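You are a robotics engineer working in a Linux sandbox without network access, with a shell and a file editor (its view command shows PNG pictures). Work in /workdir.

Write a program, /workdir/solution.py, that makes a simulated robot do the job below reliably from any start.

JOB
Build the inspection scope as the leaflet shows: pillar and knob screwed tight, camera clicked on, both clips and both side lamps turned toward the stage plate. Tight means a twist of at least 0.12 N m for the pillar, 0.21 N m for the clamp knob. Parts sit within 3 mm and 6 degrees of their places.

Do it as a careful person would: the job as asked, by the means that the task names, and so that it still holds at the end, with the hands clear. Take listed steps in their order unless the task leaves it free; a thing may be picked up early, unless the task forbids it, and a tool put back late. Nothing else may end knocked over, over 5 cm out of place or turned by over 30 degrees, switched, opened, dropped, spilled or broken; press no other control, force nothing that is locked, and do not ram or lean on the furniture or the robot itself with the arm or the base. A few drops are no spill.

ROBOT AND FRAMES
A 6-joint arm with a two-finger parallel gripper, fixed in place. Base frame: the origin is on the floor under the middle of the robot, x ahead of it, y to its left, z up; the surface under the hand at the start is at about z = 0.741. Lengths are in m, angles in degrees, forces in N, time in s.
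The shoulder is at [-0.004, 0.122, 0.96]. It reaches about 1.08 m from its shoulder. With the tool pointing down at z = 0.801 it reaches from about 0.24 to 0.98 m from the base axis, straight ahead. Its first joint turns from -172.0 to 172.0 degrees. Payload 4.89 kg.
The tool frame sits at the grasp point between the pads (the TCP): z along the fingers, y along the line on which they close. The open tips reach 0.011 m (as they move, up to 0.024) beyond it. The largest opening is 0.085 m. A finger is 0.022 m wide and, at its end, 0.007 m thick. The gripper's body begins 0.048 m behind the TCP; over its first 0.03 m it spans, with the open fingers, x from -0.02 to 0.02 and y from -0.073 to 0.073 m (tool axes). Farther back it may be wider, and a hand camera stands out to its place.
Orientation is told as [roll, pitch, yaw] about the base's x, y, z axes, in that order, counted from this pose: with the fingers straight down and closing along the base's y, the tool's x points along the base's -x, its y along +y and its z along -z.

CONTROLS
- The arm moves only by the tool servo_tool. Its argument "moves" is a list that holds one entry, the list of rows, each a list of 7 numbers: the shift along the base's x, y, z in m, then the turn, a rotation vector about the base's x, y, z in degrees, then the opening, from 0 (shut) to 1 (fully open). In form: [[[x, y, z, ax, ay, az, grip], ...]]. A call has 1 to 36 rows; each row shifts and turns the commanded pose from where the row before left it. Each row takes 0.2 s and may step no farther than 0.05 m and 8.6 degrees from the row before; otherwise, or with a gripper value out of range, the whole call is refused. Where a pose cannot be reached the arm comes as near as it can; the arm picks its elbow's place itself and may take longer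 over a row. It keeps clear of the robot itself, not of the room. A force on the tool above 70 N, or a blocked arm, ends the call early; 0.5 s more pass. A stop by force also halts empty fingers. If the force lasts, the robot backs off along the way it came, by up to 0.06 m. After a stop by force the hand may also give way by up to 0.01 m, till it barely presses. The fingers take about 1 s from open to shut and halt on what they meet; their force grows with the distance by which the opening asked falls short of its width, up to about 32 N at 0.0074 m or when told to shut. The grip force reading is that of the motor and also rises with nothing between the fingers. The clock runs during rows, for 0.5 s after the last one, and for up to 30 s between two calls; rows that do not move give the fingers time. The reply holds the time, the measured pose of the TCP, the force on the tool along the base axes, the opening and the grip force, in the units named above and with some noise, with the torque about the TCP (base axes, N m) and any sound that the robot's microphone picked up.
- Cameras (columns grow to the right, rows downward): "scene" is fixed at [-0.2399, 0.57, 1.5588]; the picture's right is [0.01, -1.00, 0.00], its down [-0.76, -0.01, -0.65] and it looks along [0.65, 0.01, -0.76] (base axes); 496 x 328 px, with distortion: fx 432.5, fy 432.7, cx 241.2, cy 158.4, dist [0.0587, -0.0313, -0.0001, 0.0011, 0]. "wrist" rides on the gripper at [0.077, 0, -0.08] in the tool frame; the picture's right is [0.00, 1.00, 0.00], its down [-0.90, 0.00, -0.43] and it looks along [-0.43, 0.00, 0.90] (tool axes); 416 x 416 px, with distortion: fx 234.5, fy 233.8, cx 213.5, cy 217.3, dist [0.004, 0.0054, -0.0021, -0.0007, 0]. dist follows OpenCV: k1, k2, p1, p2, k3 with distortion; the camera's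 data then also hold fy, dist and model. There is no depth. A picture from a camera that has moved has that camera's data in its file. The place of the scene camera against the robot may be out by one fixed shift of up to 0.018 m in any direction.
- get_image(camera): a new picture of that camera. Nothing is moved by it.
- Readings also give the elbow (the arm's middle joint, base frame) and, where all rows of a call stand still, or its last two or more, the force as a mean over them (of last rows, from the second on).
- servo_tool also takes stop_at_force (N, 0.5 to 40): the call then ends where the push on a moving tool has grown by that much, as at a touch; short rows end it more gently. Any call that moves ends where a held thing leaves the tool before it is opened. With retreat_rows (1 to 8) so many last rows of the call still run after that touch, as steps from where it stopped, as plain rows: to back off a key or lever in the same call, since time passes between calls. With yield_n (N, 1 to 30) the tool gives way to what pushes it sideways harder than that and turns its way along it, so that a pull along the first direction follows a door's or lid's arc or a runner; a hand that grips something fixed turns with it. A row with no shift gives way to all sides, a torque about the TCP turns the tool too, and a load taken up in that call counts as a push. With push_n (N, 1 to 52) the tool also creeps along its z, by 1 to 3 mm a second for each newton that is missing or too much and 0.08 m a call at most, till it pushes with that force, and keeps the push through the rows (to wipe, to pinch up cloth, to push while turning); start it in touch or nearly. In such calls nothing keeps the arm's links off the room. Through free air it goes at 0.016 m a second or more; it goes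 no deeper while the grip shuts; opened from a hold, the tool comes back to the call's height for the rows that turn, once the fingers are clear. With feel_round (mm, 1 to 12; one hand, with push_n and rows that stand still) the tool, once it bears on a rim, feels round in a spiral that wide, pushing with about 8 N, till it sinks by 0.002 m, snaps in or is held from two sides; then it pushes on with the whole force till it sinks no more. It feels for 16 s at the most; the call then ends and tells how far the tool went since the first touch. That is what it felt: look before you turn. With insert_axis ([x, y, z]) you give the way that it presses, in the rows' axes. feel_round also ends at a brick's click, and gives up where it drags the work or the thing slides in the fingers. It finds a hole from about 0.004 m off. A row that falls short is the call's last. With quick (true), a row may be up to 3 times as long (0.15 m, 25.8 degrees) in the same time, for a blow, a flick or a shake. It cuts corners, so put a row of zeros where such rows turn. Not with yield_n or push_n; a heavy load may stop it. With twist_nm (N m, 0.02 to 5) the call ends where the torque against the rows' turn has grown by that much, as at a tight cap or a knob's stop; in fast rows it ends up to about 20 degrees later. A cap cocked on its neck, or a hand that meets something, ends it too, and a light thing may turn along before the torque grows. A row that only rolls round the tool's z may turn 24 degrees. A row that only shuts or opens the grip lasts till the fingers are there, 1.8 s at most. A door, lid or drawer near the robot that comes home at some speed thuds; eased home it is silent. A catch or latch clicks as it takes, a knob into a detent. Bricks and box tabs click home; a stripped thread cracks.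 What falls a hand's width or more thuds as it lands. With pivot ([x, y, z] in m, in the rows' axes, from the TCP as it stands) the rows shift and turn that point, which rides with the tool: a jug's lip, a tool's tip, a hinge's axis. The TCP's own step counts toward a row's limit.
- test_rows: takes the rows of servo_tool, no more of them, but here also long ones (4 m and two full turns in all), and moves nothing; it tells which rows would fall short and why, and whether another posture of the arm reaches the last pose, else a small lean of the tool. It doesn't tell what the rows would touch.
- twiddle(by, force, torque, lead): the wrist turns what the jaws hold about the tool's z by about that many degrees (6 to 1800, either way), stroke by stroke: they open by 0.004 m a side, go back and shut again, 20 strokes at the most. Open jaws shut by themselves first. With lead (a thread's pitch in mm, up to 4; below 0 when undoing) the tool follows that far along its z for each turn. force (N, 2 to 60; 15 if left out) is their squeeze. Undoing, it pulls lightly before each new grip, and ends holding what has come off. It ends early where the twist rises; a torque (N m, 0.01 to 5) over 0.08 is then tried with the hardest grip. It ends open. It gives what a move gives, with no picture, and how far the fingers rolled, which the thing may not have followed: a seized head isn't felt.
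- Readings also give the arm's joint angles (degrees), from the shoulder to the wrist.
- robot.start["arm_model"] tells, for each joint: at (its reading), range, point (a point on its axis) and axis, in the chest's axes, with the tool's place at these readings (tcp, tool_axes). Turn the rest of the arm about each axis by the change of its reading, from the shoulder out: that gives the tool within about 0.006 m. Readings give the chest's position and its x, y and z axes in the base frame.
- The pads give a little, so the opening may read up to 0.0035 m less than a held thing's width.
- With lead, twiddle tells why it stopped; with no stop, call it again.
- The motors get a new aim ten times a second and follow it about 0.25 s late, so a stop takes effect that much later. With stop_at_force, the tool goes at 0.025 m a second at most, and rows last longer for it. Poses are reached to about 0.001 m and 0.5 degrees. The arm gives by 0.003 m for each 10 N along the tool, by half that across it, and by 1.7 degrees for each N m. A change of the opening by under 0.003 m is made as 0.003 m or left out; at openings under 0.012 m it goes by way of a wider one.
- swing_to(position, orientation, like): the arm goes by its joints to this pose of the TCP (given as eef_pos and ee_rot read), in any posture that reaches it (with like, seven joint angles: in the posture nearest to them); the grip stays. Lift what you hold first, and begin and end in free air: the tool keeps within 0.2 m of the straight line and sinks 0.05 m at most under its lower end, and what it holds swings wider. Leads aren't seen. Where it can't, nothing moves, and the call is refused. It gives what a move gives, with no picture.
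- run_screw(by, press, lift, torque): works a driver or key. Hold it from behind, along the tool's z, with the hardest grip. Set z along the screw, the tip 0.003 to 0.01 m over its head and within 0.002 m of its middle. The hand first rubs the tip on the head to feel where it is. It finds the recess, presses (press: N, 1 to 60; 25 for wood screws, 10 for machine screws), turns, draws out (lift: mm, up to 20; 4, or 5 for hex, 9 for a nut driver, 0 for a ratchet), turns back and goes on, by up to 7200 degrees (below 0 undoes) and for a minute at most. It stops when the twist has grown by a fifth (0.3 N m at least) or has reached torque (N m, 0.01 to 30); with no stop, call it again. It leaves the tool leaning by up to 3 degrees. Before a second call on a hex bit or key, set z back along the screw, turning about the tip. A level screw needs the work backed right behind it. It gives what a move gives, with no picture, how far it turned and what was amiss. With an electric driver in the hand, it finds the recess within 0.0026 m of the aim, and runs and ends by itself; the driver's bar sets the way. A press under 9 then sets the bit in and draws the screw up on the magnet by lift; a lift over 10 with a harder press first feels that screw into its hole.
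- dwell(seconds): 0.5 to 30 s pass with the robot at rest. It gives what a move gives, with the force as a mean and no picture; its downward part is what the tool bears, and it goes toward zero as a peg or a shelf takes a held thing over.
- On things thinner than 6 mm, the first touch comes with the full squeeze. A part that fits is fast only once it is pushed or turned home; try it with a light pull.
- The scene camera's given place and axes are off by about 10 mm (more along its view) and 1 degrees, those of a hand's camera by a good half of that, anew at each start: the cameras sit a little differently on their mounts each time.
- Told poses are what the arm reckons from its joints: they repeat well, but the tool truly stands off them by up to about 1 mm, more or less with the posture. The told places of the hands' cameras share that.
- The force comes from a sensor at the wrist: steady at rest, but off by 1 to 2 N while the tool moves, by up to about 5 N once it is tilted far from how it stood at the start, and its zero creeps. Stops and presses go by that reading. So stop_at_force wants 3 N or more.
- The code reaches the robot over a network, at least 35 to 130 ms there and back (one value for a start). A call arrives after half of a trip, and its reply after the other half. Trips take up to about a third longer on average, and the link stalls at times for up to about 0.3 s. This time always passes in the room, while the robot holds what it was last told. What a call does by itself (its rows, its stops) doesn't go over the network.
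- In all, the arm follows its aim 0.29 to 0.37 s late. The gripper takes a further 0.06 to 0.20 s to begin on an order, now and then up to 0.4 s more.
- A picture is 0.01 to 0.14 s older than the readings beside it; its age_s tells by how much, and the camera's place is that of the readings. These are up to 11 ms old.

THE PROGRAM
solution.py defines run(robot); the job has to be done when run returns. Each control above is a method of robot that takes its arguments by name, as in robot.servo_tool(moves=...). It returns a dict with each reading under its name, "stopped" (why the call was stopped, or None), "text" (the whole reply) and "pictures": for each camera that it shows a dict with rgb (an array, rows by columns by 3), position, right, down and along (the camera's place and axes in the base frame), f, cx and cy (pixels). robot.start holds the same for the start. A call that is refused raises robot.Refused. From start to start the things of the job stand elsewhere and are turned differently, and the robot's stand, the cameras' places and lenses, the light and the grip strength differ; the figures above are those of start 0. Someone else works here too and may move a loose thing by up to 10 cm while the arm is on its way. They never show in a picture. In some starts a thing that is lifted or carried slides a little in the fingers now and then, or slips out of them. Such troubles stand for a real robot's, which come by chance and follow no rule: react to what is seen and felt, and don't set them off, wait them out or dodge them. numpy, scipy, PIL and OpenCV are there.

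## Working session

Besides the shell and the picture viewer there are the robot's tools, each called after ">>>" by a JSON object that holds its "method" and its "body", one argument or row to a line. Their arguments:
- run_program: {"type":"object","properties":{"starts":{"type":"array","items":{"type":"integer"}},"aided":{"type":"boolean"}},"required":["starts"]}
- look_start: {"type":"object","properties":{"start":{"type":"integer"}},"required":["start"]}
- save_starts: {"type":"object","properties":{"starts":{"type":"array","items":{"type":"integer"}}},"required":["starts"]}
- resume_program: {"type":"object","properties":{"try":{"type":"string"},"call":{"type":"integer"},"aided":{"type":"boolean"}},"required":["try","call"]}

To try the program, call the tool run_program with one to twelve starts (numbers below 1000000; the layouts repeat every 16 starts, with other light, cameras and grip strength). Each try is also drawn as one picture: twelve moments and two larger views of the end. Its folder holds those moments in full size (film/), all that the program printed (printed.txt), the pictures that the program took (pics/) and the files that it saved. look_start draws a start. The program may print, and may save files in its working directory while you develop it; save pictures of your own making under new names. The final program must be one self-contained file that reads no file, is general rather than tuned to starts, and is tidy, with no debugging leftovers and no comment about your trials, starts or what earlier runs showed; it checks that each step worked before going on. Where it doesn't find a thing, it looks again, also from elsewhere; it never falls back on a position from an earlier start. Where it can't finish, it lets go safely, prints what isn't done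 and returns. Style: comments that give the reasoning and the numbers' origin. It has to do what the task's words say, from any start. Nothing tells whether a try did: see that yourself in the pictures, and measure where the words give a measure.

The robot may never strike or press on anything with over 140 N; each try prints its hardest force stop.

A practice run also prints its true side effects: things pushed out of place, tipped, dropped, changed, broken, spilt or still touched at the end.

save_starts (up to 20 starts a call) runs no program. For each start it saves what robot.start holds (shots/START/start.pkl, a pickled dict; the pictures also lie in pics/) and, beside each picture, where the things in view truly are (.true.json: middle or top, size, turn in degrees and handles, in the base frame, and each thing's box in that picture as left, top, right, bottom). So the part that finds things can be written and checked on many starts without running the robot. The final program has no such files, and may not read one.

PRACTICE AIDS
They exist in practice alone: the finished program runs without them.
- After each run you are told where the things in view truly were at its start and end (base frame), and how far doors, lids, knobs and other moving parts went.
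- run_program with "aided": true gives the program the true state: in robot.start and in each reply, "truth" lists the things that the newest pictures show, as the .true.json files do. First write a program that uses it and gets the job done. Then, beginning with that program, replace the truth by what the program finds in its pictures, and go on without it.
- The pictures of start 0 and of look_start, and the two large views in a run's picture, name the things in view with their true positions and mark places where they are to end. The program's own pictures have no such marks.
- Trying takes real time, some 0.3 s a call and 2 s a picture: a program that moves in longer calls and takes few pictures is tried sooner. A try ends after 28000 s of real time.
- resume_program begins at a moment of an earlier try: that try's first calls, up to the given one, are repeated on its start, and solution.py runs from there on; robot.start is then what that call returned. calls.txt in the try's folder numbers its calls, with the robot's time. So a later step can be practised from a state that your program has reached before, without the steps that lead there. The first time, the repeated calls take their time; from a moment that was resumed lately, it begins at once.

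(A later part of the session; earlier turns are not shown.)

View /workdir/v/all.png

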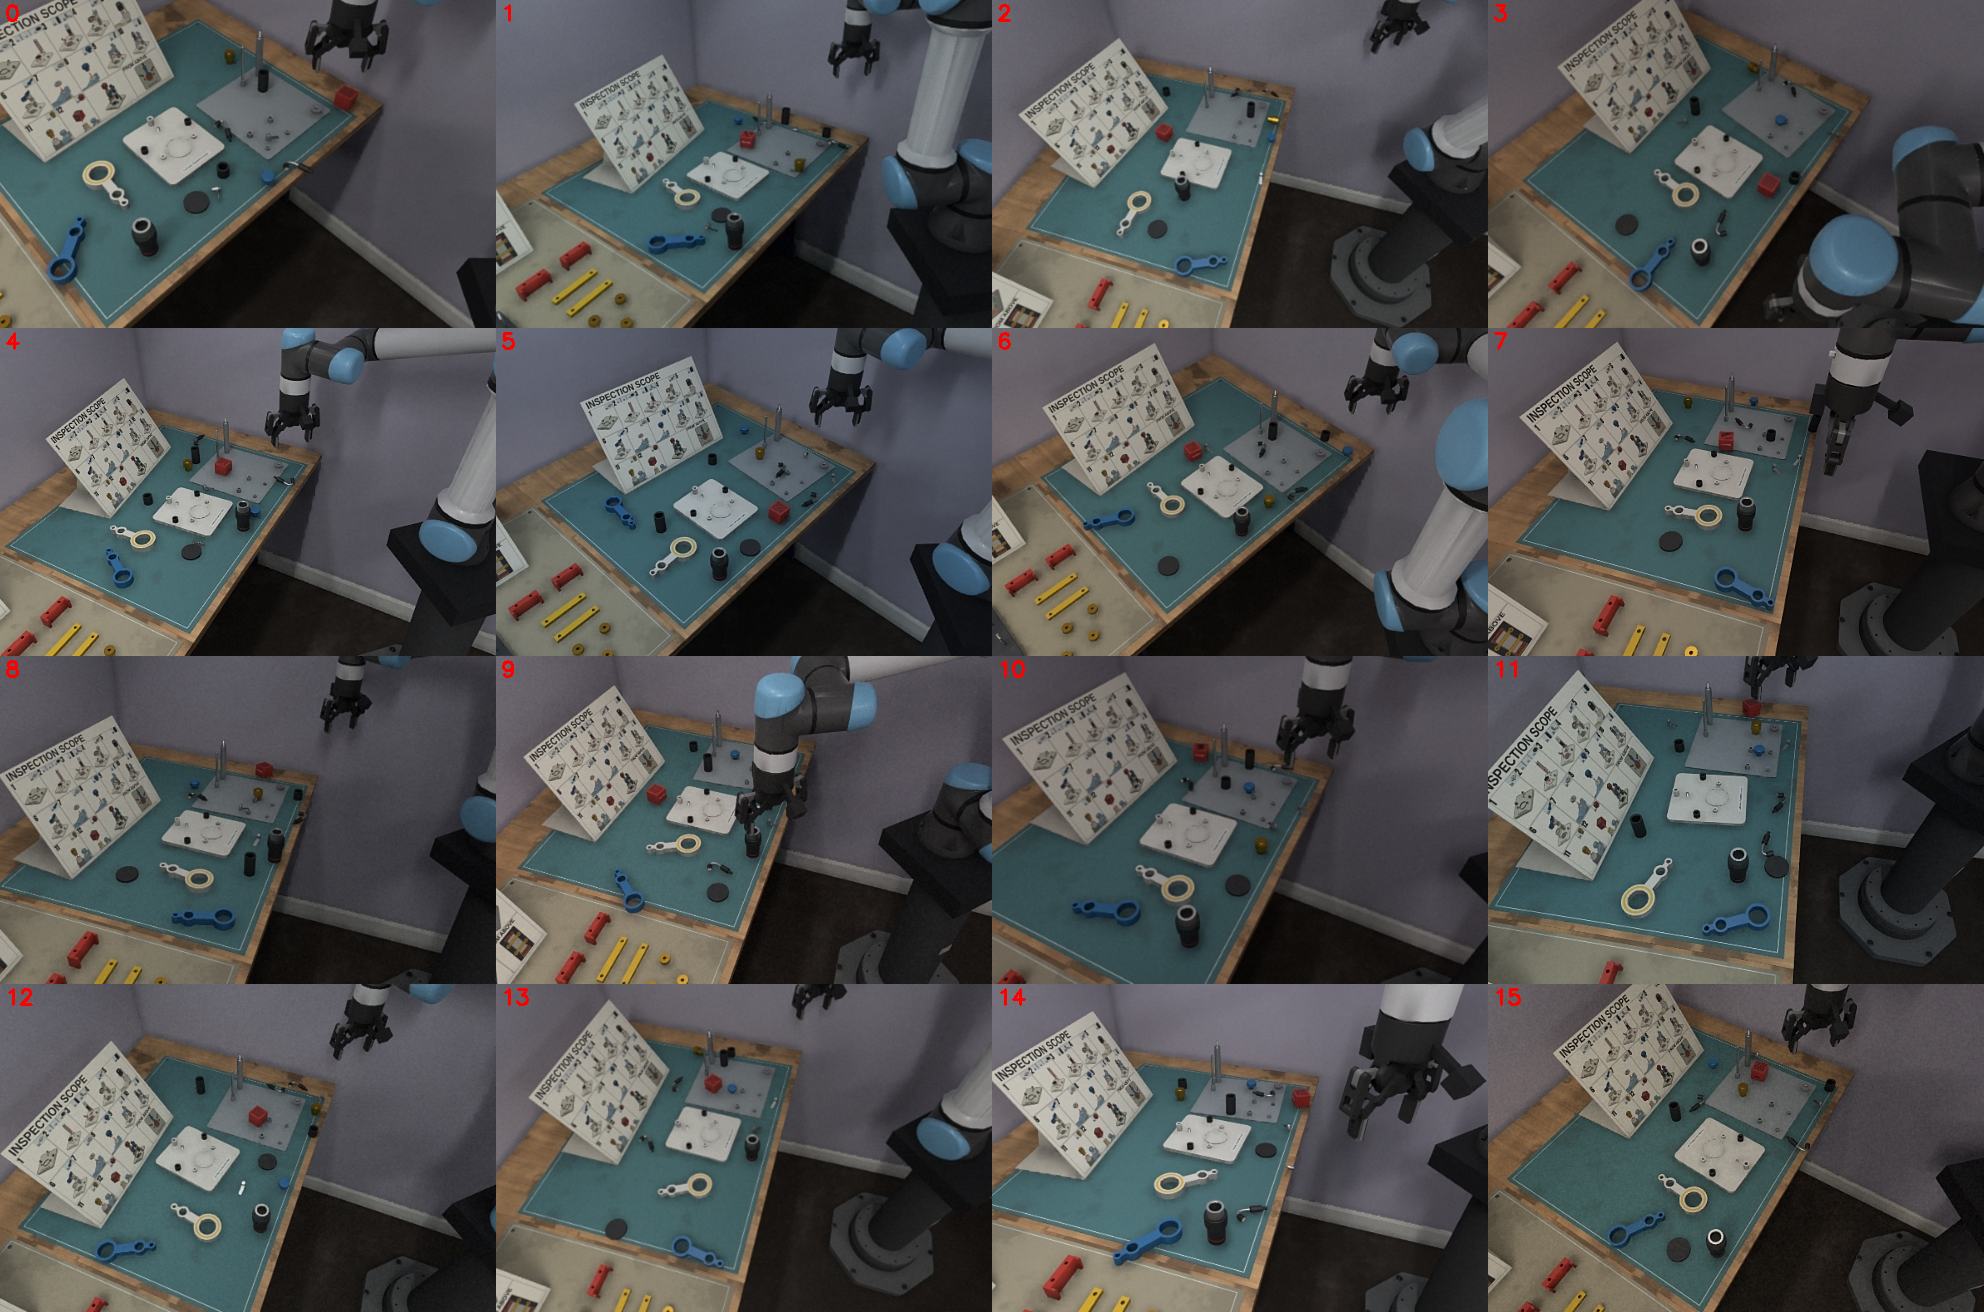

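View /workdir/v/s0.png

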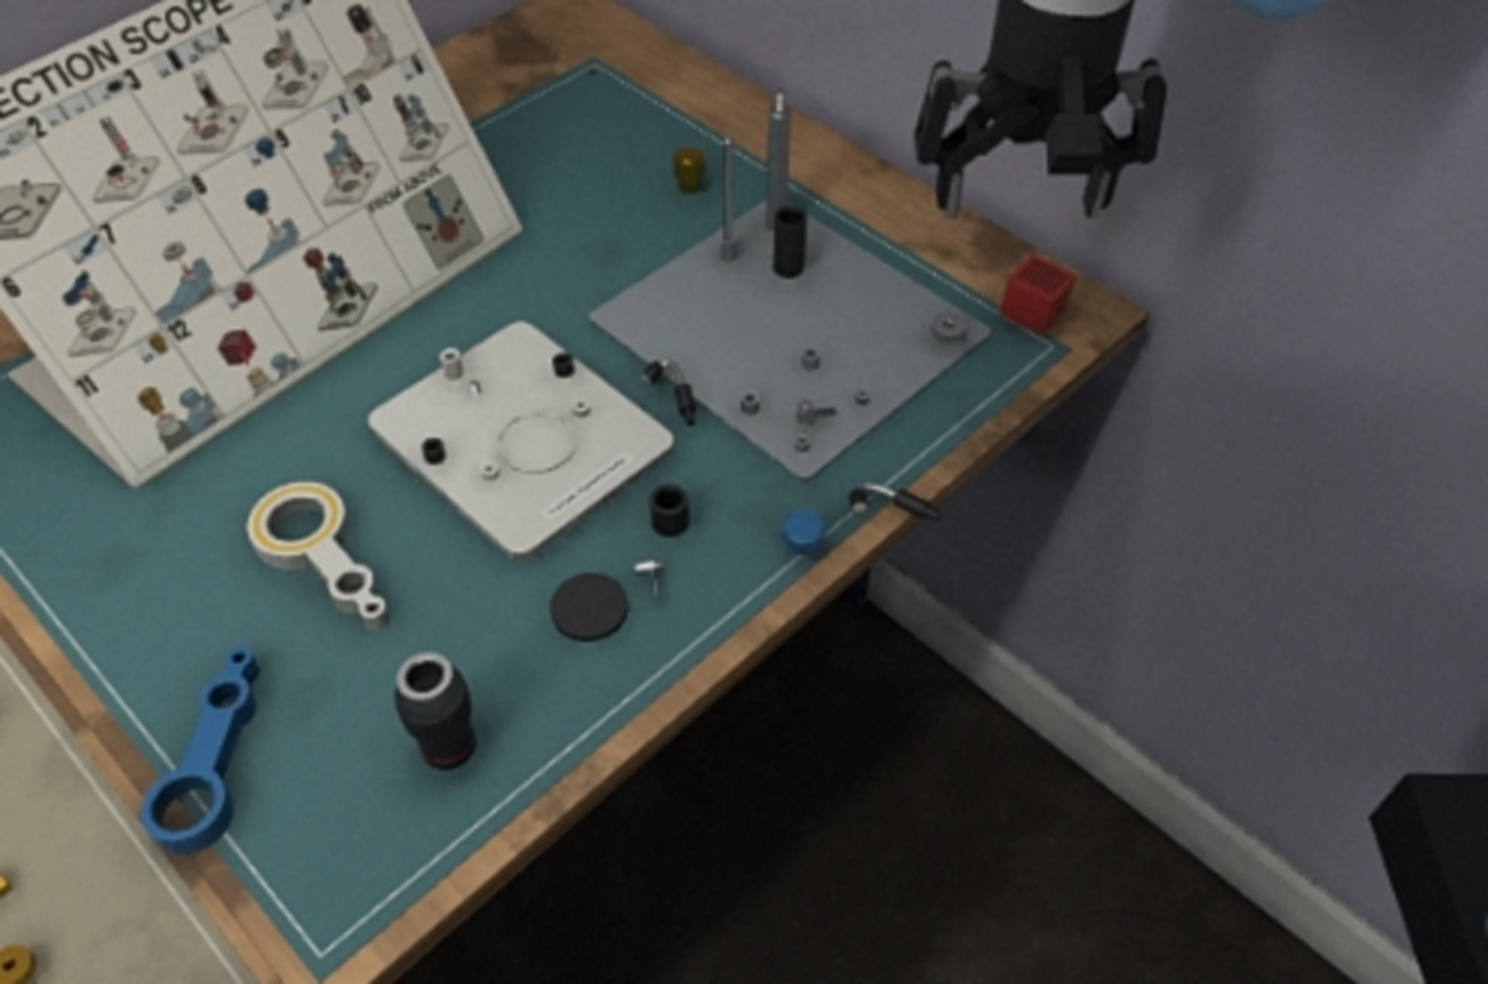

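```bash
cd /workdir; python3 -c "
import json,glob,numpy as np
from collections import defaultdict
D=defaultdict(list)
for i in range(16):
    T={}
    for c in ['scene','wrist']:
        for t in json.load(open(f'shots/{i}/pics/000_{c}.true.json'))['things']:
            T[(t['name'],tuple(t['centre']))]=t
    b=[t for t in T.values() if t['name']=='scope base'][0]
    a=np.radians(b['yaw']);R=np.array([[np.cos(a),np.sin(a)],[-np.sin(a),np.cos(a)]])
    for t in T.values():
        rel=R@(np.array(t['centre'][:2])-b['centre'][:2])
        D[t['name']].append((i,t['centre'],np.round(rel,3).tolist(),round(t['centre'][2]-b['foot_top_z'][0],3),t['size'],t['yaw'],t['tilt'],t['foot_top_z'],{k:v for k,v in t.items() if k not in ('name','centre','size','yaw','tilt','foot_top_z','box')}))
for k,v in D.items():
    print(k,v[0][4])
    for x in v: print('  ',x[0],x[1],x[2],x[3],x[5],x[6],x[8] or '', x[4] if x[4]!=v[0][4] else '')
"
```

```text
scope base [0.17, 0.204, 0.036]
   0 [0.487, 0.727, 0.76] [0.0, 0.0] 0.018 -45.0 0  
   1 [0.45, 0.518, 0.76] [0.0, 0.0] 0.018 -46.0 0  
   2 [0.511, 0.671, 0.76] [0.0, 0.0] 0.018 -45.0 0  
   3 [0.544, 0.559, 0.76] [0.0, 0.0] 0.018 -45.0 0  
   4 [0.466, 0.631, 0.76] [0.0, 0.0] 0.018 -41.0 0  
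   5 [0.365, 0.653, 0.76] [0.0, 0.0] 0.018 -45.0 0  
   6 [0.534, 0.539, 0.76] [0.0, 0.0] 0.018 -43.0 0  
   7 [0.75, 0.014, 0.76] [0.0, 0.0] 0.018 -90.0 0  
   8 [0.514, 0.669, 0.76] [0.0, 0.0] 0.018 -47.0 0  
   9 [0.509, 0.523, 0.76] [0.0, 0.0] 0.018 -45.0 0  
   10 [0.488, 0.695, 0.76] [0.0, 0.0] 0.018 -41.0 0  
   11 [0.411, 0.624, 0.76] [0.0, 0.0] 0.018 -39.0 0  
   12 [0.593, 0.678, 0.76] [0.0, 0.0] 0.018 -54.0 0  
   13 [0.476, 0.613, 0.76] [0.0, 0.0] 0.018 -47.0 0  
   14 [0.512, 0.585, 0.76] [0.0, 0.0] 0.018 -46.0 0  
   15 [0.365, 0.676, 0.76] [0.0, 0.0] 0.018 132.0 0  
stage plate [0.058, 0.058, 0.008]
   0 [0.318, 0.658, 0.746] [-0.071, -0.168] 0.004 103.0 0  
   1 [0.267, 0.558, 0.746] [-0.156, -0.104] 0.004 123.0 0  
   2 [0.343, 0.877, 0.746] [-0.264, 0.027] 0.004 138.0 0  
   3 [0.386, 0.823, 0.746] [-0.298, 0.075] 0.004 17.0 0  
   4 [0.3, 0.673, 0.746] [-0.153, -0.077] 0.004 -19.0 0  
   5 [0.212, 0.56, 0.746] [-0.042, -0.174] 0.004 91.0 0  
   6 [0.251, 0.673, 0.746] [-0.298, -0.095] 0.004 -171.0 0  
   7 [0.778, 0.279, 0.746] [-0.265, 0.028] 0.004 98.0 0  
   8 [0.437, 0.921, 0.746] [-0.237, 0.116] 0.004 93.0 0  
   9 [0.207, 0.622, 0.746] [-0.284, -0.144] 0.004 71.0 0  
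   10 [0.292, 0.633, 0.746] [-0.107, -0.175] 0.004 101.0 0  
   11 [0.142, 0.61, 0.746] [-0.2, -0.18] 0.004 46.0 0  
   12 [0.497, 0.491, 0.746] [0.095, -0.188] 0.004 -133.0 0  
   13 [0.311, 0.96, 0.746] [-0.366, 0.116] 0.004 -89.0 0  
   14 [0.392, 0.47, 0.746] [-0.001, -0.166] 0.004 -45.0 0  
   15 [0.124, 0.831, 0.746] [0.276, 0.075] 0.004 -42.0 0  
stage clip [0.038, 0.011, 0.022]
   0 [0.341, 0.613, 0.747] [-0.023, -0.184] 0.005 -172.0 90  
   0 [0.508, 0.482, 0.755] [0.188, -0.158] 0.013 -67.0 14  
   1 [0.703, 0.24, 0.747] [0.376, -0.011] 0.005 -22.0 90  
   1 [0.218, 0.589, 0.747] [-0.212, -0.118] 0.005 -126.0 90  
   2 [0.749, 0.32, 0.745] [0.416, -0.08] 0.003 63.0 90  
   2 [0.348, 0.513, 0.75] [-0.004, -0.227] 0.008 148.0 14  
   3 [0.583, 0.205, 0.748] [0.278, -0.223] 0.006 49.0 11  
   3 [0.701, 0.653, 0.75] [0.045, 0.177] 0.008 78.0 14  
   4 [0.565, 0.559, 0.752] [0.122, 0.011] 0.01 -111.0 6  
   4 [0.325, 0.647, 0.748] [-0.117, -0.08] 0.006 -116.0 111  
   5 [0.479, 0.272, 0.75] [0.35, -0.189] 0.008 -173.0 14  
   5 [0.609, 0.34, 0.755] [0.394, -0.049] 0.013 -29.0 14  
   6 [0.699, 0.589, 0.75] [0.087, 0.149] 0.008 -125.0 14  
   6 [0.831, 0.261, 0.748] [0.407, -0.001] 0.006 29.0 14  
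   7 [0.522, -0.114, 0.75] [0.128, -0.228] 0.008 67.0 14  
   7 [0.575, -0.053, 0.75] [0.067, -0.175] 0.008 146.0 14  
   8 [0.417, 0.548, 0.75] [0.022, -0.153] 0.008 123.0 14  
   8 [0.581, 0.504, 0.755] [0.166, -0.064] 0.013 -95.0 14  
   9 [0.362, 0.37, 0.75] [0.004, -0.212] 0.008 -143.0 15  
   10 [0.472, 0.376, 0.749] [0.197, -0.251] 0.007 -158.0 18  
   10 [0.444, 0.48, 0.752] [0.108, -0.191] 0.01 10.0 5  
   11 [0.454, 0.314, 0.75] [0.229, -0.214] 0.008 103.0 14  
   11 [0.752, 0.544, 0.75] [0.315, 0.152] 0.008 -139.0 14  
   12 [0.674, 0.209, 0.75] [0.427, -0.21] 0.008 49.0 14  
   12 [0.441, 0.598, 0.75] [-0.025, -0.17] 0.008 134.0 14  
   13 [0.407, 0.456, 0.75] [0.068, -0.158] 0.008 -91.0 14  
   13 [0.47, 0.349, 0.75] [0.189, -0.184] 0.008 119.0 14  
   14 [0.458, 0.36, 0.75] [0.124, -0.195] 0.008 -13.0 14  
   14 [0.296, 0.463, 0.745] [-0.062, -0.24] 0.003 133.0 90  
   15 [0.729, 0.464, 0.749] [-0.401, -0.129] 0.007 -23.0 18  
   15 [0.474, 0.345, 0.75] [-0.319, 0.14] 0.008 12.0 14  
side lamp [0.04, 0.015, 0.071]
   0 [0.411, 0.426, 0.749] [0.159, -0.267] 0.007 148.0 90  
   0 [0.532, 0.607, 0.75] [0.117, -0.053] 0.008 100.0 81  
   1 [0.785, 0.352, 0.753] [0.352, 0.126] 0.011 -64.0 90  
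   1 [0.557, 0.134, 0.753] [0.351, -0.19] 0.011 122.0 90  
   2 [0.691, 0.261, 0.747] [0.417, -0.163] 0.005 104.0 90  
   2 [0.765, 0.386, 0.753] [0.381, -0.022] 0.011 19.0 100  
   3 [0.349, 0.571, 0.749] [-0.146, -0.129] 0.007 -122.0 90  
   3 [0.781, 0.294, 0.754] [0.355, -0.02] 0.012 85.0 90  
   4 [0.527, 0.3, 0.753] [0.263, -0.21] 0.011 -54.0 102  
   4 [0.869, 0.519, 0.749] [0.378, 0.18] 0.007 -149.0 90  
   5 [0.529, 0.444, 0.754] [0.264, -0.032] 0.012 53.0 90  
   5 [0.392, 0.367, 0.749] [0.221, -0.183] 0.007 29.0 90  
   6 [0.693, 0.419, 0.754] [0.198, 0.021] 0.012 70.0 90  
   6 [0.507, 0.307, 0.749] [0.138, -0.188] 0.007 -163.0 90  
   7 [0.897, -0.11, 0.749] [0.124, 0.147] 0.007 69.0 90  
   7 [0.73, -0.255, 0.754] [0.269, -0.02] 0.012 -134.0 90  
   8 [0.701, 0.614, 0.752] [0.168, 0.099] 0.01 105.0 90  
   8 [0.468, 0.373, 0.747] [0.185, -0.236] 0.005 15.0 90  
   9 [0.272, 0.588, 0.749] [-0.214, -0.122] 0.007 114.0 90  
   9 [0.432, 0.372, 0.749] [0.052, -0.161] 0.007 146.0 90  
   10 [0.68, 0.346, 0.749] [0.374, -0.137] 0.007 142.0 90  
   10 [0.691, 0.652, 0.752] [0.181, 0.101] 0.01 75.0 97  
   11 [0.2, 0.585, 0.749] [-0.139, -0.163] 0.007 -146.0 90  
   11 [0.293, 0.482, 0.749] [-0.002, -0.185] 0.007 13.0 90  
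   12 [0.749, 0.25, 0.747] [0.438, -0.125] 0.005 111.0 90  
   12 [0.775, 0.321, 0.75] [0.396, -0.063] 0.008 -76.0 81  
   13 [0.53, 0.79, 0.749] [-0.093, 0.16] 0.007 82.0 90  
   13 [0.718, 0.597, 0.749] [0.177, 0.166] 0.007 -159.0 90  
   14 [0.212, 0.616, 0.749] [-0.231, -0.194] 0.007 159.0 90  
   14 [0.647, 0.322, 0.754] [0.283, -0.086] 0.012 -53.0 90  
   15 [0.563, 0.71, 0.749] [-0.107, -0.17] 0.007 31.0 90  
   15 [0.349, 0.449, 0.748] [-0.158, 0.164] 0.006 -64.0 90  
guide rod [0.008, 0.008, 0.132]
   0 [0.71, 0.557, 0.813] [0.278, 0.037] 0.071 -45.0 0  
   1 [0.674, 0.381, 0.813] [0.254, 0.066] 0.071 -45.0 0  
   2 [0.745, 0.522, 0.813] [0.271, 0.06] 0.071 -45.0 0  
   3 [0.798, 0.391, 0.813] [0.298, 0.061] 0.071 -52.0 0  
   4 [0.71, 0.486, 0.813] [0.279, 0.051] 0.071 -45.0 0  
   5 [0.66, 0.478, 0.813] [0.332, 0.085] 0.071 -49.0 0  
   6 [0.78, 0.416, 0.813] [0.264, 0.078] 0.071 -45.0 0  
   7 [0.796, -0.258, 0.813] [0.272, 0.046] 0.071 -90.0 0  
   8 [0.745, 0.522, 0.813] [0.265, 0.069] 0.071 -45.0 0  
   9 [0.761, 0.382, 0.813] [0.278, 0.078] 0.071 -41.0 0  
   10 [0.71, 0.557, 0.813] [0.258, 0.041] 0.071 -45.0 0  
   11 [0.639, 0.487, 0.813] [0.263, 0.037] 0.071 -45.0 0  
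   12 [0.781, 0.486, 0.813] [0.266, 0.039] 0.071 -45.0 0  
   13 [0.71, 0.486, 0.813] [0.252, 0.085] 0.071 -45.0 0  
   14 [0.753, 0.458, 0.813] [0.259, 0.085] 0.071 -41.0 0  
   15 [0.639, 0.557, 0.813] [-0.272, -0.124] 0.071 -45.0 0  
long sleeve [0.03, 0.03, 0.06]
   0 [0.695, 0.501, 0.777] [0.307, -0.013] 0.035 -159.0 0  
   1 [0.757, 0.266, 0.771] [0.395, 0.046] 0.029 -121.0 6  
   2 [0.623, 0.393, 0.777] [0.276, -0.117] 0.035 114.0 0  
   3 [0.74, 0.607, 0.772] [0.105, 0.173] 0.03 35.0 0  
   4 [0.739, 0.563, 0.772] [0.251, 0.128] 0.03 135.0 0  
   5 [0.293, 0.81, 0.772] [-0.162, 0.06] 0.03 50.0 0  
   6 [0.758, 0.375, 0.777] [0.276, 0.033] 0.035 159.0 0  
   7 [0.494, -0.3, 0.772] [0.314, -0.256] 0.03 97.0 7  
   8 [0.31, 0.631, 0.772] [-0.111, -0.175] 0.03 48.0 0  
   9 [0.697, 0.433, 0.777] [0.197, 0.069] 0.035 -81.0 0  
   10 [0.722, 0.439, 0.777] [0.345, -0.04] 0.035 108.0 0  
   11 [0.418, 0.826, 0.772] [-0.122, 0.161] 0.03 -157.0 0  
   12 [0.868, 0.574, 0.772] [0.246, 0.161] 0.03 -117.0 0  
   13 [0.725, 0.406, 0.777] [0.321, 0.041] 0.035 133.0 0  
   14 [0.601, 0.47, 0.777] [0.145, -0.016] 0.035 115.0 0  
   15 [0.526, 0.777, 0.772] [-0.033, -0.187] 0.03 35.0 0  
short sleeve [0.03, 0.03, 0.03]
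   0 [0.401, 0.601, 0.757] [0.028, -0.15] 0.015 150.0 0  
   1 [0.639, 0.146, 0.756] [0.399, -0.122] 0.014 100.0 5  
   2 [0.898, 0.633, 0.757] [0.301, 0.247] 0.015 -20.0 0  
   3 [0.449, 0.359, 0.757] [0.074, -0.209] 0.015 -50.0 0  
   4 [0.563, 0.76, 0.757] [-0.011, 0.161] 0.015 113.0 0  
   5 [0.59, 0.661, 0.757] [0.153, 0.165] 0.015 160.0 0  
   6 [0.76, 0.196, 0.756] [0.399, -0.097] 0.014 -59.0 5  
   7 [0.624, -0.201, 0.762] [0.215, -0.126] 0.02 -1.0 0  
   8 [0.572, 0.303, 0.757] [0.307, -0.207] 0.015 -68.0 0  
   9 [0.836, 0.431, 0.757] [0.296, 0.166] 0.015 166.0 0  
   10 [0.649, 0.543, 0.762] [0.221, -0.009] 0.02 68.0 0  
   11 [0.637, 0.584, 0.757] [0.201, 0.111] 0.015 61.0 0  
   12 [0.54, 0.309, 0.757] [0.267, -0.26] 0.015 23.0 0  
   13 [0.76, 0.356, 0.757] [0.382, 0.032] 0.015 29.0 0  
   14 [0.828, 0.539, 0.757] [0.253, 0.195] 0.015 137.0 0  
   15 [0.525, 0.287, 0.757] [-0.396, 0.141] 0.015 1.0 0  
ring lamp [0.072, 0.155, 0.018]
   0 [0.359, 0.861, 0.751] [-0.185, 0.004] 0.009 132.0 0  
   1 [0.38, 0.671, 0.751] [-0.159, 0.056] 0.009 -57.0 0  
   2 [0.424, 0.925, 0.751] [-0.241, 0.118] 0.009 42.0 0  
   3 [0.474, 0.69, 0.751] [-0.142, 0.043] 0.009 -49.0 0  
   4 [0.411, 0.828, 0.751] [-0.171, 0.113] 0.009 -44.0 0  
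   5 [0.18, 0.771, 0.751] [-0.214, -0.047] 0.009 47.0 0  
   6 [0.479, 0.711, 0.751] [-0.158, 0.088] 0.009 -45.0 0  
   7 [0.753, 0.186, 0.751] [-0.172, 0.003] 0.009 -86.0 0  
   8 [0.362, 0.79, 0.751] [-0.192, -0.029] 0.009 -54.0 0  
   9 [0.406, 0.669, 0.751] [-0.176, 0.03] 0.009 -19.0 0  
   10 [0.35, 0.791, 0.751] [-0.167, -0.018] 0.009 -50.0 0  
   11 [0.266, 0.876, 0.751] [-0.271, 0.105] 0.009 -155.0 0  
   12 [0.4, 0.753, 0.751] [-0.174, -0.112] 0.009 -55.0 0  
   13 [0.325, 0.748, 0.751] [-0.202, -0.018] 0.009 -18.0 0  
   14 [0.372, 0.704, 0.751] [-0.183, -0.018] 0.009 174.0 0  
   15 [0.271, 0.801, 0.751] [0.156, -0.014] 0.009 -50.0 0  
lens arm [0.052, 0.145, 0.022]
   0 [0.2, 0.905, 0.753] [-0.329, -0.077] 0.011 -94.0 0  
   1 [0.173, 0.683, 0.753] [-0.311, -0.085] 0.011 178.0 0  
   2 [0.182, 0.807, 0.753] [-0.329, -0.136] 0.011 160.0 0  
   3 [0.271, 0.755, 0.753] [-0.332, -0.054] 0.011 -134.0 0  
   4 [0.303, 0.879, 0.753] [-0.286, 0.08] 0.011 -75.0 0  
   5 [0.355, 0.931, 0.753] [-0.204, 0.19] 0.011 127.0 0  
   6 [0.394, 0.859, 0.753] [-0.321, 0.139] 0.011 17.0 0  
   7 [0.571, 0.355, 0.753] [-0.341, -0.179] 0.011 75.0 0  
   8 [0.207, 0.808, 0.753] [-0.311, -0.13] 0.011 -27.0 0  
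   9 [0.317, 0.832, 0.753] [-0.354, 0.083] 0.011 -84.0 0  
   10 [0.315, 0.92, 0.753] [-0.278, 0.056] 0.011 -26.0 0  
   11 [0.086, 0.768, 0.753] [-0.343, -0.093] 0.011 -20.0 0  
   12 [0.392, 0.935, 0.753] [-0.326, -0.012] 0.011 163.0 0  
   13 [0.137, 0.798, 0.753] [-0.366, -0.122] 0.011 127.0 0  
   14 [0.24, 0.839, 0.753] [-0.372, -0.019] 0.011 9.0 0  
   15 [0.199, 0.922, 0.753] [0.294, -0.041] 0.011 -166.0 0  
top washer [0.03, 0.03, 0.006]
   0 [0.607, 0.363, 0.757] [0.342, -0.173] 0.015 -45.0 0  
   1 [0.571, 0.187, 0.757] [0.322, -0.143] 0.015 -45.0 0  
   2 [0.642, 0.328, 0.757] [0.335, -0.15] 0.015 -45.0 0  
   3 [0.673, 0.211, 0.757] [0.337, -0.155] 0.015 -52.0 0  
   4 [0.607, 0.293, 0.757] [0.328, -0.163] 0.015 -45.0 0  
   5 [0.544, 0.292, 0.757] [0.382, -0.129] 0.015 -49.0 0  
   6 [0.677, 0.222, 0.757] [0.321, -0.134] 0.015 -45.0 0  
   7 [0.586, -0.322, 0.757] [0.336, -0.164] 0.015 -90.0 0  
   8 [0.642, 0.328, 0.757] [0.337, -0.139] 0.015 -45.0 0  
   10 [0.607, 0.363, 0.757] [0.308, -0.172] 0.015 -45.0 0  
   11 [0.536, 0.293, 0.757] [0.305, -0.179] 0.015 -45.0 0  
   12 [0.677, 0.293, 0.757] [0.361, -0.158] 0.015 -45.0 0  
   13 [0.607, 0.293, 0.757] [0.323, -0.122] 0.015 -45.0 0  
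   14 [0.664, 0.257, 0.757] [0.342, -0.119] 0.015 -41.0 0  
   15 [0.536, 0.363, 0.757] [-0.347, 0.082] 0.015 -45.0 0  
zoom lens [0.046, 0.046, 0.094]
   0 [0.205, 0.747, 0.789] [-0.214, -0.185] 0.047 -32.0 0  
   1 [0.149, 0.537, 0.789] [-0.223, -0.203] 0.047 25.0 0  
   2 [0.411, 0.76, 0.789] [-0.134, -0.008] 0.047 -79.0 0  
   3 [0.267, 0.637, 0.789] [-0.251, -0.141] 0.047 -157.0 0  
   4 [0.353, 0.502, 0.789] [-0.001, -0.171] 0.047 -69.0 0  
   5 [0.125, 0.646, 0.789] [-0.165, -0.175] 0.047 -149.0 0  
   6 [0.369, 0.477, 0.789] [-0.078, -0.158] 0.047 -28.0 0  
   7 [0.614, 0.176, 0.789] [-0.162, -0.136] 0.047 -22.0 0  
   8 [0.33, 0.542, 0.789] [-0.033, -0.221] 0.047 -28.0 0  
   9 [0.289, 0.475, 0.789] [-0.122, -0.19] 0.047 -80.0 0  
   10 [0.198, 0.769, 0.789] [-0.267, -0.134] 0.047 103.0 0  
   11 [0.177, 0.698, 0.789] [-0.228, -0.09] 0.047 -120.0 0  
   12 [0.318, 0.599, 0.789] [-0.098, -0.269] 0.047 15.0 0  
   13 [0.328, 0.523, 0.789] [-0.035, -0.17] 0.047 20.0 0  
   14 [0.193, 0.711, 0.789] [-0.312, -0.142] 0.047 -152.0 0  
   15 [0.102, 0.741, 0.789] [0.224, 0.152] 0.047 -26.0 0  
camera adapter [0.032, 0.032, 0.04]
   0 [0.819, 0.596, 0.762] [0.327, 0.142] 0.02 77.0 0  
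   1 [0.438, 0.296, 0.767] [0.151, -0.163] 0.025 -23.0 0  
   2 [0.552, 0.334, 0.758] [0.267, -0.209] 0.016 -45.0 90  
   3 [0.892, 0.391, 0.758] [0.365, 0.127] 0.016 -55.0 90  
   4 [0.7, 0.601, 0.762] [0.196, 0.131] 0.02 168.0 0  
   5 [0.601, 0.5, 0.767] [0.275, 0.059] 0.025 -103.0 0  
   6 [0.464, 0.397, 0.762] [0.046, -0.152] 0.02 112.0 0  
   7 [0.958, -0.306, 0.762] [0.32, 0.208] 0.02 -77.0 0  
   8 [0.617, 0.433, 0.767] [0.243, -0.086] 0.025 -40.0 0  
   10 [0.374, 0.543, 0.762] [0.014, -0.19] 0.02 -174.0 0  
   11 [0.559, 0.349, 0.767] [0.288, -0.121] 0.025 19.0 0  
   12 [0.616, 0.256, 0.762] [0.355, -0.229] 0.02 13.0 0  
   13 [0.829, 0.461, 0.758] [0.352, 0.155] 0.016 120.0 90  
   14 [0.755, 0.574, 0.762] [0.177, 0.167] 0.02 -132.0 0  
   15 [0.564, 0.559, 0.767] [-0.22, -0.07] 0.025 -21.0 0  
pillar [0.02, 0.02, 0.148]
   0 [0.755, 0.512, 0.821] [0.342, 0.037] 0.079 -45.0 0  
   1 [0.72, 0.335, 0.821] [0.319, 0.067] 0.079 -45.0 0  
   2 [0.79, 0.477, 0.821] [0.334, 0.06] 0.079 -45.0 0  
   3 [0.838, 0.341, 0.821] [0.362, 0.054] 0.079 -52.0 0  
   4 [0.755, 0.441, 0.821] [0.343, 0.046] 0.079 -45.0 0  
   5 [0.702, 0.43, 0.821] [0.396, 0.081] 0.079 -49.0 0  
   6 [0.826, 0.371, 0.821] [0.328, 0.076] 0.079 -45.0 0  
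   7 [0.796, -0.322, 0.821] [0.336, 0.046] 0.079 -90.0 0  
   8 [0.791, 0.477, 0.821] [0.329, 0.072] 0.079 -45.0 0  
   9 [0.809, 0.34, 0.821] [0.342, 0.083] 0.079 -41.0 0  
   10 [0.755, 0.512, 0.821] [0.322, 0.037] 0.079 -45.0 0  
   11 [0.684, 0.442, 0.821] [0.327, 0.03] 0.079 -45.0 0  
   12 [0.826, 0.441, 0.821] [0.329, 0.049] 0.079 -45.0 0  
   13 [0.755, 0.441, 0.821] [0.316, 0.087] 0.079 -45.0 0  
   14 [0.802, 0.416, 0.821] [0.323, 0.091] 0.079 -41.0 0  
   15 [0.684, 0.512, 0.821] [-0.335, -0.127] 0.079 -45.0 0  
clamp knob [0.032, 0.032, 0.027]
   0 [0.378, 0.497, 0.755] [0.086, -0.24] 0.013 -176.0 0  
   1 [0.779, 0.44, 0.755] [0.285, 0.182] 0.013 -56.0 0  
   2 [0.478, 0.389, 0.755] [0.176, -0.223] 0.013 115.0 0  
   3 [0.649, 0.354, 0.761] [0.219, -0.071] 0.019 35.0 3  
   4 [0.394, 0.451, 0.755] [0.064, -0.183] 0.013 -45.0 0  
   5 [0.755, 0.543, 0.755] [0.354, 0.198] 0.013 -150.0 0  
   6 [0.684, 0.133, 0.755] [0.387, -0.195] 0.013 111.0 0  
   7 [0.729, -0.396, 0.755] [0.41, -0.021] 0.013 50.0 9  
   8 [0.778, 0.591, 0.755] [0.237, 0.14] 0.013 72.0 0  
   9 [0.714, 0.322, 0.76] [0.287, 0.003] 0.018 -170.0 0  
   10 [0.602, 0.486, 0.76] [0.223, -0.083] 0.018 131.0 0  
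   11 [0.473, 0.404, 0.76] [0.187, -0.132] 0.018 173.0 0  
   12 [0.402, 0.486, 0.755] [0.043, -0.267] 0.013 -44.0 0  
   13 [0.588, 0.447, 0.76] [0.198, -0.031] 0.018 -169.0 0  
   14 [0.704, 0.339, 0.76] [0.31, -0.033] 0.018 -86.0 0  
   15 [0.708, 0.624, 0.755] [-0.268, -0.22] 0.013 -79.0 0  
video camera [0.046, 0.046, 0.046]
   9 [0.629, 0.642, 0.765] [0.001, 0.169] 0.023 -58.0 0  
thumb nut [0.024, 0.024, 0.014]
   9 [0.021, 0.792, 0.749] [-0.535, -0.155] 0.007 -45.0 0  
   9 [0.088, 0.81, 0.749] [-0.501, -0.095] 0.007 -45.0 0  
```

>>> {"method": "look_start", "body": {
  "start": 7
}}

```text
time_s: 0.0
eef_pos: [0.4602, 0.2102, 1.0523]
ee_rot: [0.0, 0.0, 0.0]
wrist_force: [0.0, 0.0, 0.0]
wrist_torque: [0.0, 0.0, 0.0]
gripper_width: 0.0853
grasp_force: 0.1
joint angles: [10.5, -6.8, 0.0, 109.8, 103.0, 90.0, 10.4]
elbow: [0.0089, -0.002, 1.382]
chest position: [-0.0, 0.0001, 0.9601]
chest axes: [[1.0, 0.0, 0.0], [0.0, 1.0, 0.0], [0.0, 0.0, 1.0]]
pictures: runs/002_start7/pics/000_scene.png, runs/002_start7/pics/000_wrist.png
```

View /workdir/runs/002_start7/pics/000_scene.png

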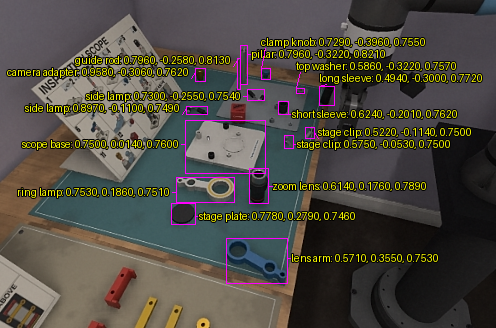

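```bash
cd /workdir; mkdir -p dev; cat > dev/lib0.py <<'EOF'
import numpy as np, cv2, pickle, time
from scipy.spatial.transform import Rotation as Rot
R0=np.diag([-1.,1.,-1.])
CAM_T=np.array([0.077,0,-0.08])
CAM_R=np.array([[0,1,0],[-0.9019,0,-0.4319],[-0.4319,0,0.9019]]).T  # columns right, down, along in the tool frame
def unit(v):
    v=np.asarray(v,float); return v/np.linalg.norm(v)
def rz(d): return Rot.from_euler('z',d,degrees=True).as_matrix()
def rv(v): return Rot.from_rotvec(v,degrees=True).as_matrix()
def toolR(r): return Rot.from_euler('xyz',r['ee_rot'],degrees=True).as_matrix()@R0
def down(yaw): return rz(yaw)@R0
def project(p,X):
    X=np.atleast_2d(X)-p['position']
    c=X@np.array([p['right'],p['down'],p['along']]).T
    x=c[:,0]/c[:,2];y=c[:,1]/c[:,2];k1,k2,p1,p2,k3=p['dist'];r=x*x+y*y
    g=1+k1*r+k2*r*r+k3*r**3
    return np.c_[p['f']*(x*g+2*p1*x*y+p2*(r+2*x*x))+p['cx'],p['fy']*(y*g+p1*(r+2*y*y)+2*p2*x*y)+p['cy']]
def rays(p,uv):
    K=np.array([[p['f'],0,p['cx']],[0,p['fy'],p['cy']],[0,0,1]])
    n=cv2.undistortPoints(np.asarray(uv,float).reshape(-1,1,2),K,np.asarray(p['dist'],float)).reshape(-1,2)
    return np.c_[n,np.ones(len(n))]@np.array([p['right'],p['down'],p['along']])
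def onplane(p,uv,z):
    d=rays(p,uv); return p['position']+d*((z-p['position'][2])/d[:,2])[:,None]
class Arm:
    def __init__(s,robot):
        s.r=robot; s.last=robot.start; s.p=np.array(robot.start['eef_pos']); s.R=toolR(robot.start); s.g=min(1,robot.start['gripper_width']/0.085); s.log=[]
    def rows(s,p,R,g,step=0.045,astep=8.0):
        d=np.asarray(p)-s.p; w=Rot.from_matrix(R@s.R.T).as_rotvec(degrees=True)
        n=int(max(1,np.ceil(np.linalg.norm(d)/step),np.ceil(np.linalg.norm(w)/astep)))
        return [[*(d/n),*(w/n),g] for _ in range(n)]
    def go(s,p=None,R=None,g=None,step=0.045,astep=8.0,still=0,**kw):
        p=s.p if p is None else np.asarray(p,float); R=s.R if R is None else R; g=s.g if g is None else g
        rows=s.rows(p,R,g,step,astep)+[[0,0,0,0,0,0,g]]*still
        for i in range(0,len(rows),36):
            s.last=s.r.servo_tool(moves=[[[float(x) for x in r] for r in rows[i:i+36]]],**kw)
            if s.last['stopped']: break
        s.g=g
        if s.last['stopped']:
            print('STOP',s.last['stopped']); s.p=np.array(s.last['eef_pos']); s.R=toolR(s.last)
        else: s.p=p; s.R=R
        return s.last
    def look(s,eye,at,up=(0,0,1),**kw):
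        a=unit(np.asarray(at)-eye); r=unit(np.cross(a,up)); d=np.cross(a,r)
        R=np.c_[r,d,a]@CAM_R.T
        U,_,V=np.linalg.svd(R);R=U@V
        return s.go(np.asarray(eye)-R@CAM_T,R,still=2,**kw)
    def pic(s,cam='wrist'):
        r=s.r.get_image(camera=cam); s.log.append(r); return r['pictures'][cam]
    def save(s,name='log.pkl'):
        pickle.dump(s.log,open(name,'wb'))
EOF
python3 - <<'EOF'
import sys;sys.path.insert(0,'dev')
from lib0 import *
s=pickle.load(open('shots/0/start.pkl','rb'))
p=s['pictures']['scene']
print(onplane(p,[[45,162],[173,77]],0.742))
s=pickle.load(open('shots/7/start.pkl','rb'))
p=s['pictures']['scene']
print(onplane(p,[[115,182],[184,95]],0.742))
# top corners
for uv,y in (([33,88],0.2),([129,15],-0.2)):
    d=rays(p,[uv])[0]
    for yy in (y*0.8,y,y*1.2): print(p['position']+d*(yy-p['position'][1])/d[1])
EOF
```

```text
[[0.44883555 1.0571676  0.742     ]
 [0.78144669 0.78081746 0.742     ]]
[[ 0.97512035  0.20833028  0.742     ]
 [ 0.95547261 -0.21821738  0.742     ]]
[1.15132725 0.16       0.97216136]
[1.10151023 0.2        1.00670732]
[1.0516932  0.24       1.04125328]
[ 1.06116628 -0.16        1.02942006]
[ 1.08812295 -0.2         1.01048052]
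[ 1.11507962 -0.24        0.99154098]
```

```bash
cd /workdir; cat dev/lib0.py > solution.py; cat >> solution.py <<'EOF'
def run(robot):
    a=Arm(robot)
    a.go([0.55,0.0,1.10])
    o=np.array([0.965,-0.005,0.742]); upv=unit([0.13,0,0.268]); n=np.array([-upv[2],0,upv[0]])
    c=o+upv*0.17
    a.look(c+n*0.30,c,up=(0,0,-1)); a.pic()
    for h,ys in ((0.235,(0.15,0.075,0,-0.075,-0.15)),(0.16,(-0.15,-0.075,0,0.075,0.15)),(0.085,(0.15,0.075,0,-0.075,-0.15))):
        for y in ys:
            c=o+upv*h+[0,y,0]
            a.look(c+n*0.145,c,up=(0,0,-1)); a.pic()
    a.look(c+n*0.3,c,up=(0,0,-1))
    a.save()
EOF
```

```text
(no output)
```

>>> {"method": "run_program", "body": {
  "starts": [7]
}}

```text
start 7: the program ran to its end; ended at 33 s after 34 calls; force stops 0; side effects: none; picture: runs/003_start7/film.png
truly, at the start (base frame, m): scope base middle [0.75, 0.014, 0.76], turned -90.0 degrees; stage plate middle [0.778, 0.279, 0.746], turned 98.0 degrees; stage clip middle [0.522, -0.114, 0.75], turned 67.0 degrees; side lamp middle [0.897, -0.11, 0.749], turned 69.0 degrees; stage clip middle [0.575, -0.053, 0.75], turned 146.0 degrees; side lamp middle [0.73, -0.255, 0.754], turned -134.0 degrees; guide rod middle [0.796, -0.258, 0.813], turned -90.0 degrees; long sleeve middle [0.494, -0.3, 0.772], turned 97.0 degrees; short sleeve middle [0.624, -0.201, 0.762], turned -1.0 degrees; ring lamp middle [0.753, 0.186, 0.751], turned -86.0 degrees; lens arm middle [0.571, 0.355, 0.753], turned 75.0 degrees; top washer middle [0.586, -0.322, 0.757], turned -90.0 degrees; zoom lens middle [0.614, 0.176, 0.789], turned -22.0 degrees; camera adapter middle [0.958, -0.306, 0.762], turned -77.0 degrees; pillar middle [0.796, -0.322, 0.821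], turned -90.0 degrees; clamp knob middle [0.729, -0.396, 0.755], turned 50.0 degrees
truly, at the end (base frame, m): scope base middle [0.75, 0.014, 0.76], turned -90.0 degrees; stage plate middle [0.778, 0.279, 0.746], turned 98.0 degrees; stage clip middle [0.522, -0.114, 0.75], turned 67.0 degrees; side lamp middle [0.897, -0.11, 0.749], turned 69.0 degrees; stage clip middle [0.575, -0.053, 0.75], turned 146.0 degrees; side lamp middle [0.73, -0.255, 0.754], turned -134.0 degrees; guide rod middle [0.796, -0.258, 0.813], turned -90.0 degrees; long sleeve middle [0.494, -0.3, 0.772], turned 97.0 degrees; short sleeve middle [0.624, -0.201, 0.762], turned -1.0 degrees; ring lamp middle [0.753, 0.186, 0.751], turned -86.0 degrees; lens arm middle [0.571, 0.355, 0.753], turned 75.0 degrees; top washer middle [0.586, -0.322, 0.757], turned -90.0 degrees; zoom lens middle [0.614, 0.176, 0.789], turned -22.0 degrees; camera adapter middle [0.958, -0.306, 0.762], turned -77.0 degrees; pillar middle [0.796, -0.322, 0.821], turned -90.0 degrees; clamp knob middle [0.729, -0.396, 0.755], turned 50.0 degrees
```

```bash
cd /workdir; ls -R runs/003_start7 | head -70; cat runs/003_start7/calls.txt | head; cat runs/003_start7/printed.txt; python3 - <<'EOF'
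import pickle,cv2,numpy as np
L=pickle.load(open('runs/003_start7/log.pkl','rb'))
print(L[1]['text'])
cv2.imwrite('v/a.png',cv2.resize(L[0]['pictures']['wrist']['rgb'][::-1,::-1,::-1],None,fx=3,fy=3,interpolation=cv2.INTER_CUBIC))
EOF
```

```text
runs/003_start7:
calls.txt
film
film.png
log.pkl
pics
printed.txt
solution.py

runs/003_start7/film:
00_0s.png
01_7s.png
02_7s.png
03_12s.png
04_17s.png
05_17s.png
06_22s.png
07_22s.png
08_28s.png
09_33s.png
10_33s.png
11_33s.png

runs/003_start7/pics:
000_scene.json
000_scene.png
000_wrist.json
000_wrist.png
003_wrist.json
003_wrist.png
006_wrist.json
006_wrist.png
008_wrist.json
008_wrist.png
010_wrist.json
010_wrist.png
013_wrist.json
013_wrist.png
015_wrist.json
015_wrist.png
017_wrist.json
017_wrist.png
020_wrist.json
020_wrist.png
022_wrist.json
022_wrist.png
024_wrist.json
024_wrist.png
027_wrist.json
027_wrist.png
029_wrist.json
029_wrist.png
031_wrist.json
031_wrist.png
034_wrist.json
034_wrist.png
036_wrist.json
036_wrist.png
038_wrist.json
038_wrist.png
1 2.0 s servo_tool
2 4.7 s servo_tool
3 4.8 s get_image
4 7.2 s servo_tool
5 7.3 s get_image
6 8.9 s servo_tool
7 9.0 s get_image
8 10.6 s servo_tool
9 10.7 s get_image
10 12.3 s servo_tool
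taken
```

View /workdir/v/a.png

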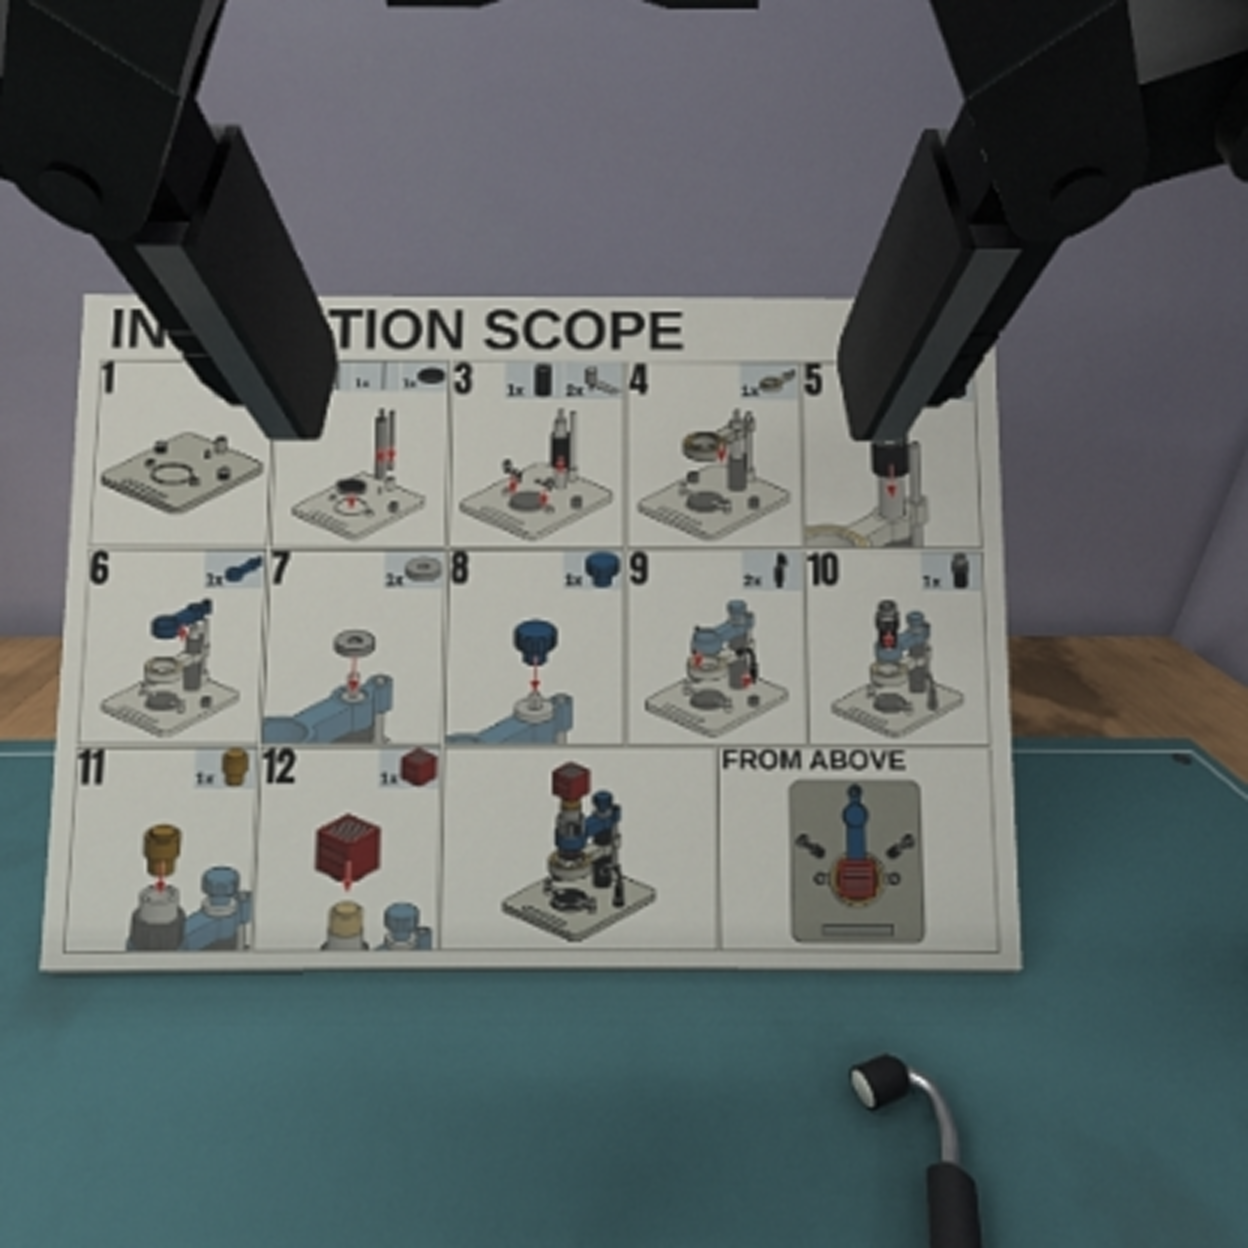

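```bash
cd /workdir; python3 - <<'EOF'
import pickle,cv2,numpy as np
L=pickle.load(open('runs/003_start7/log.pkl','rb'))
def f(i): return cv2.resize(L[i]['pictures']['wrist']['rgb'][::-1,::-1,::-1][90:310,100:310],None,fx=3,fy=3,interpolation=cv2.INTER_CUBIC)
cv2.imwrite('v/a.png',np.vstack([np.hstack([f(i) for i in (2,3,4)]),np.hstack([f(i) for i in (5,10,9)])]))
cv2.imwrite('v/b.png',np.vstack([np.hstack([f(i) for i in (7,6,11)]),np.hstack([f(i) for i in (12,13,15)])]))
EOF
```

```text
(no output)
```

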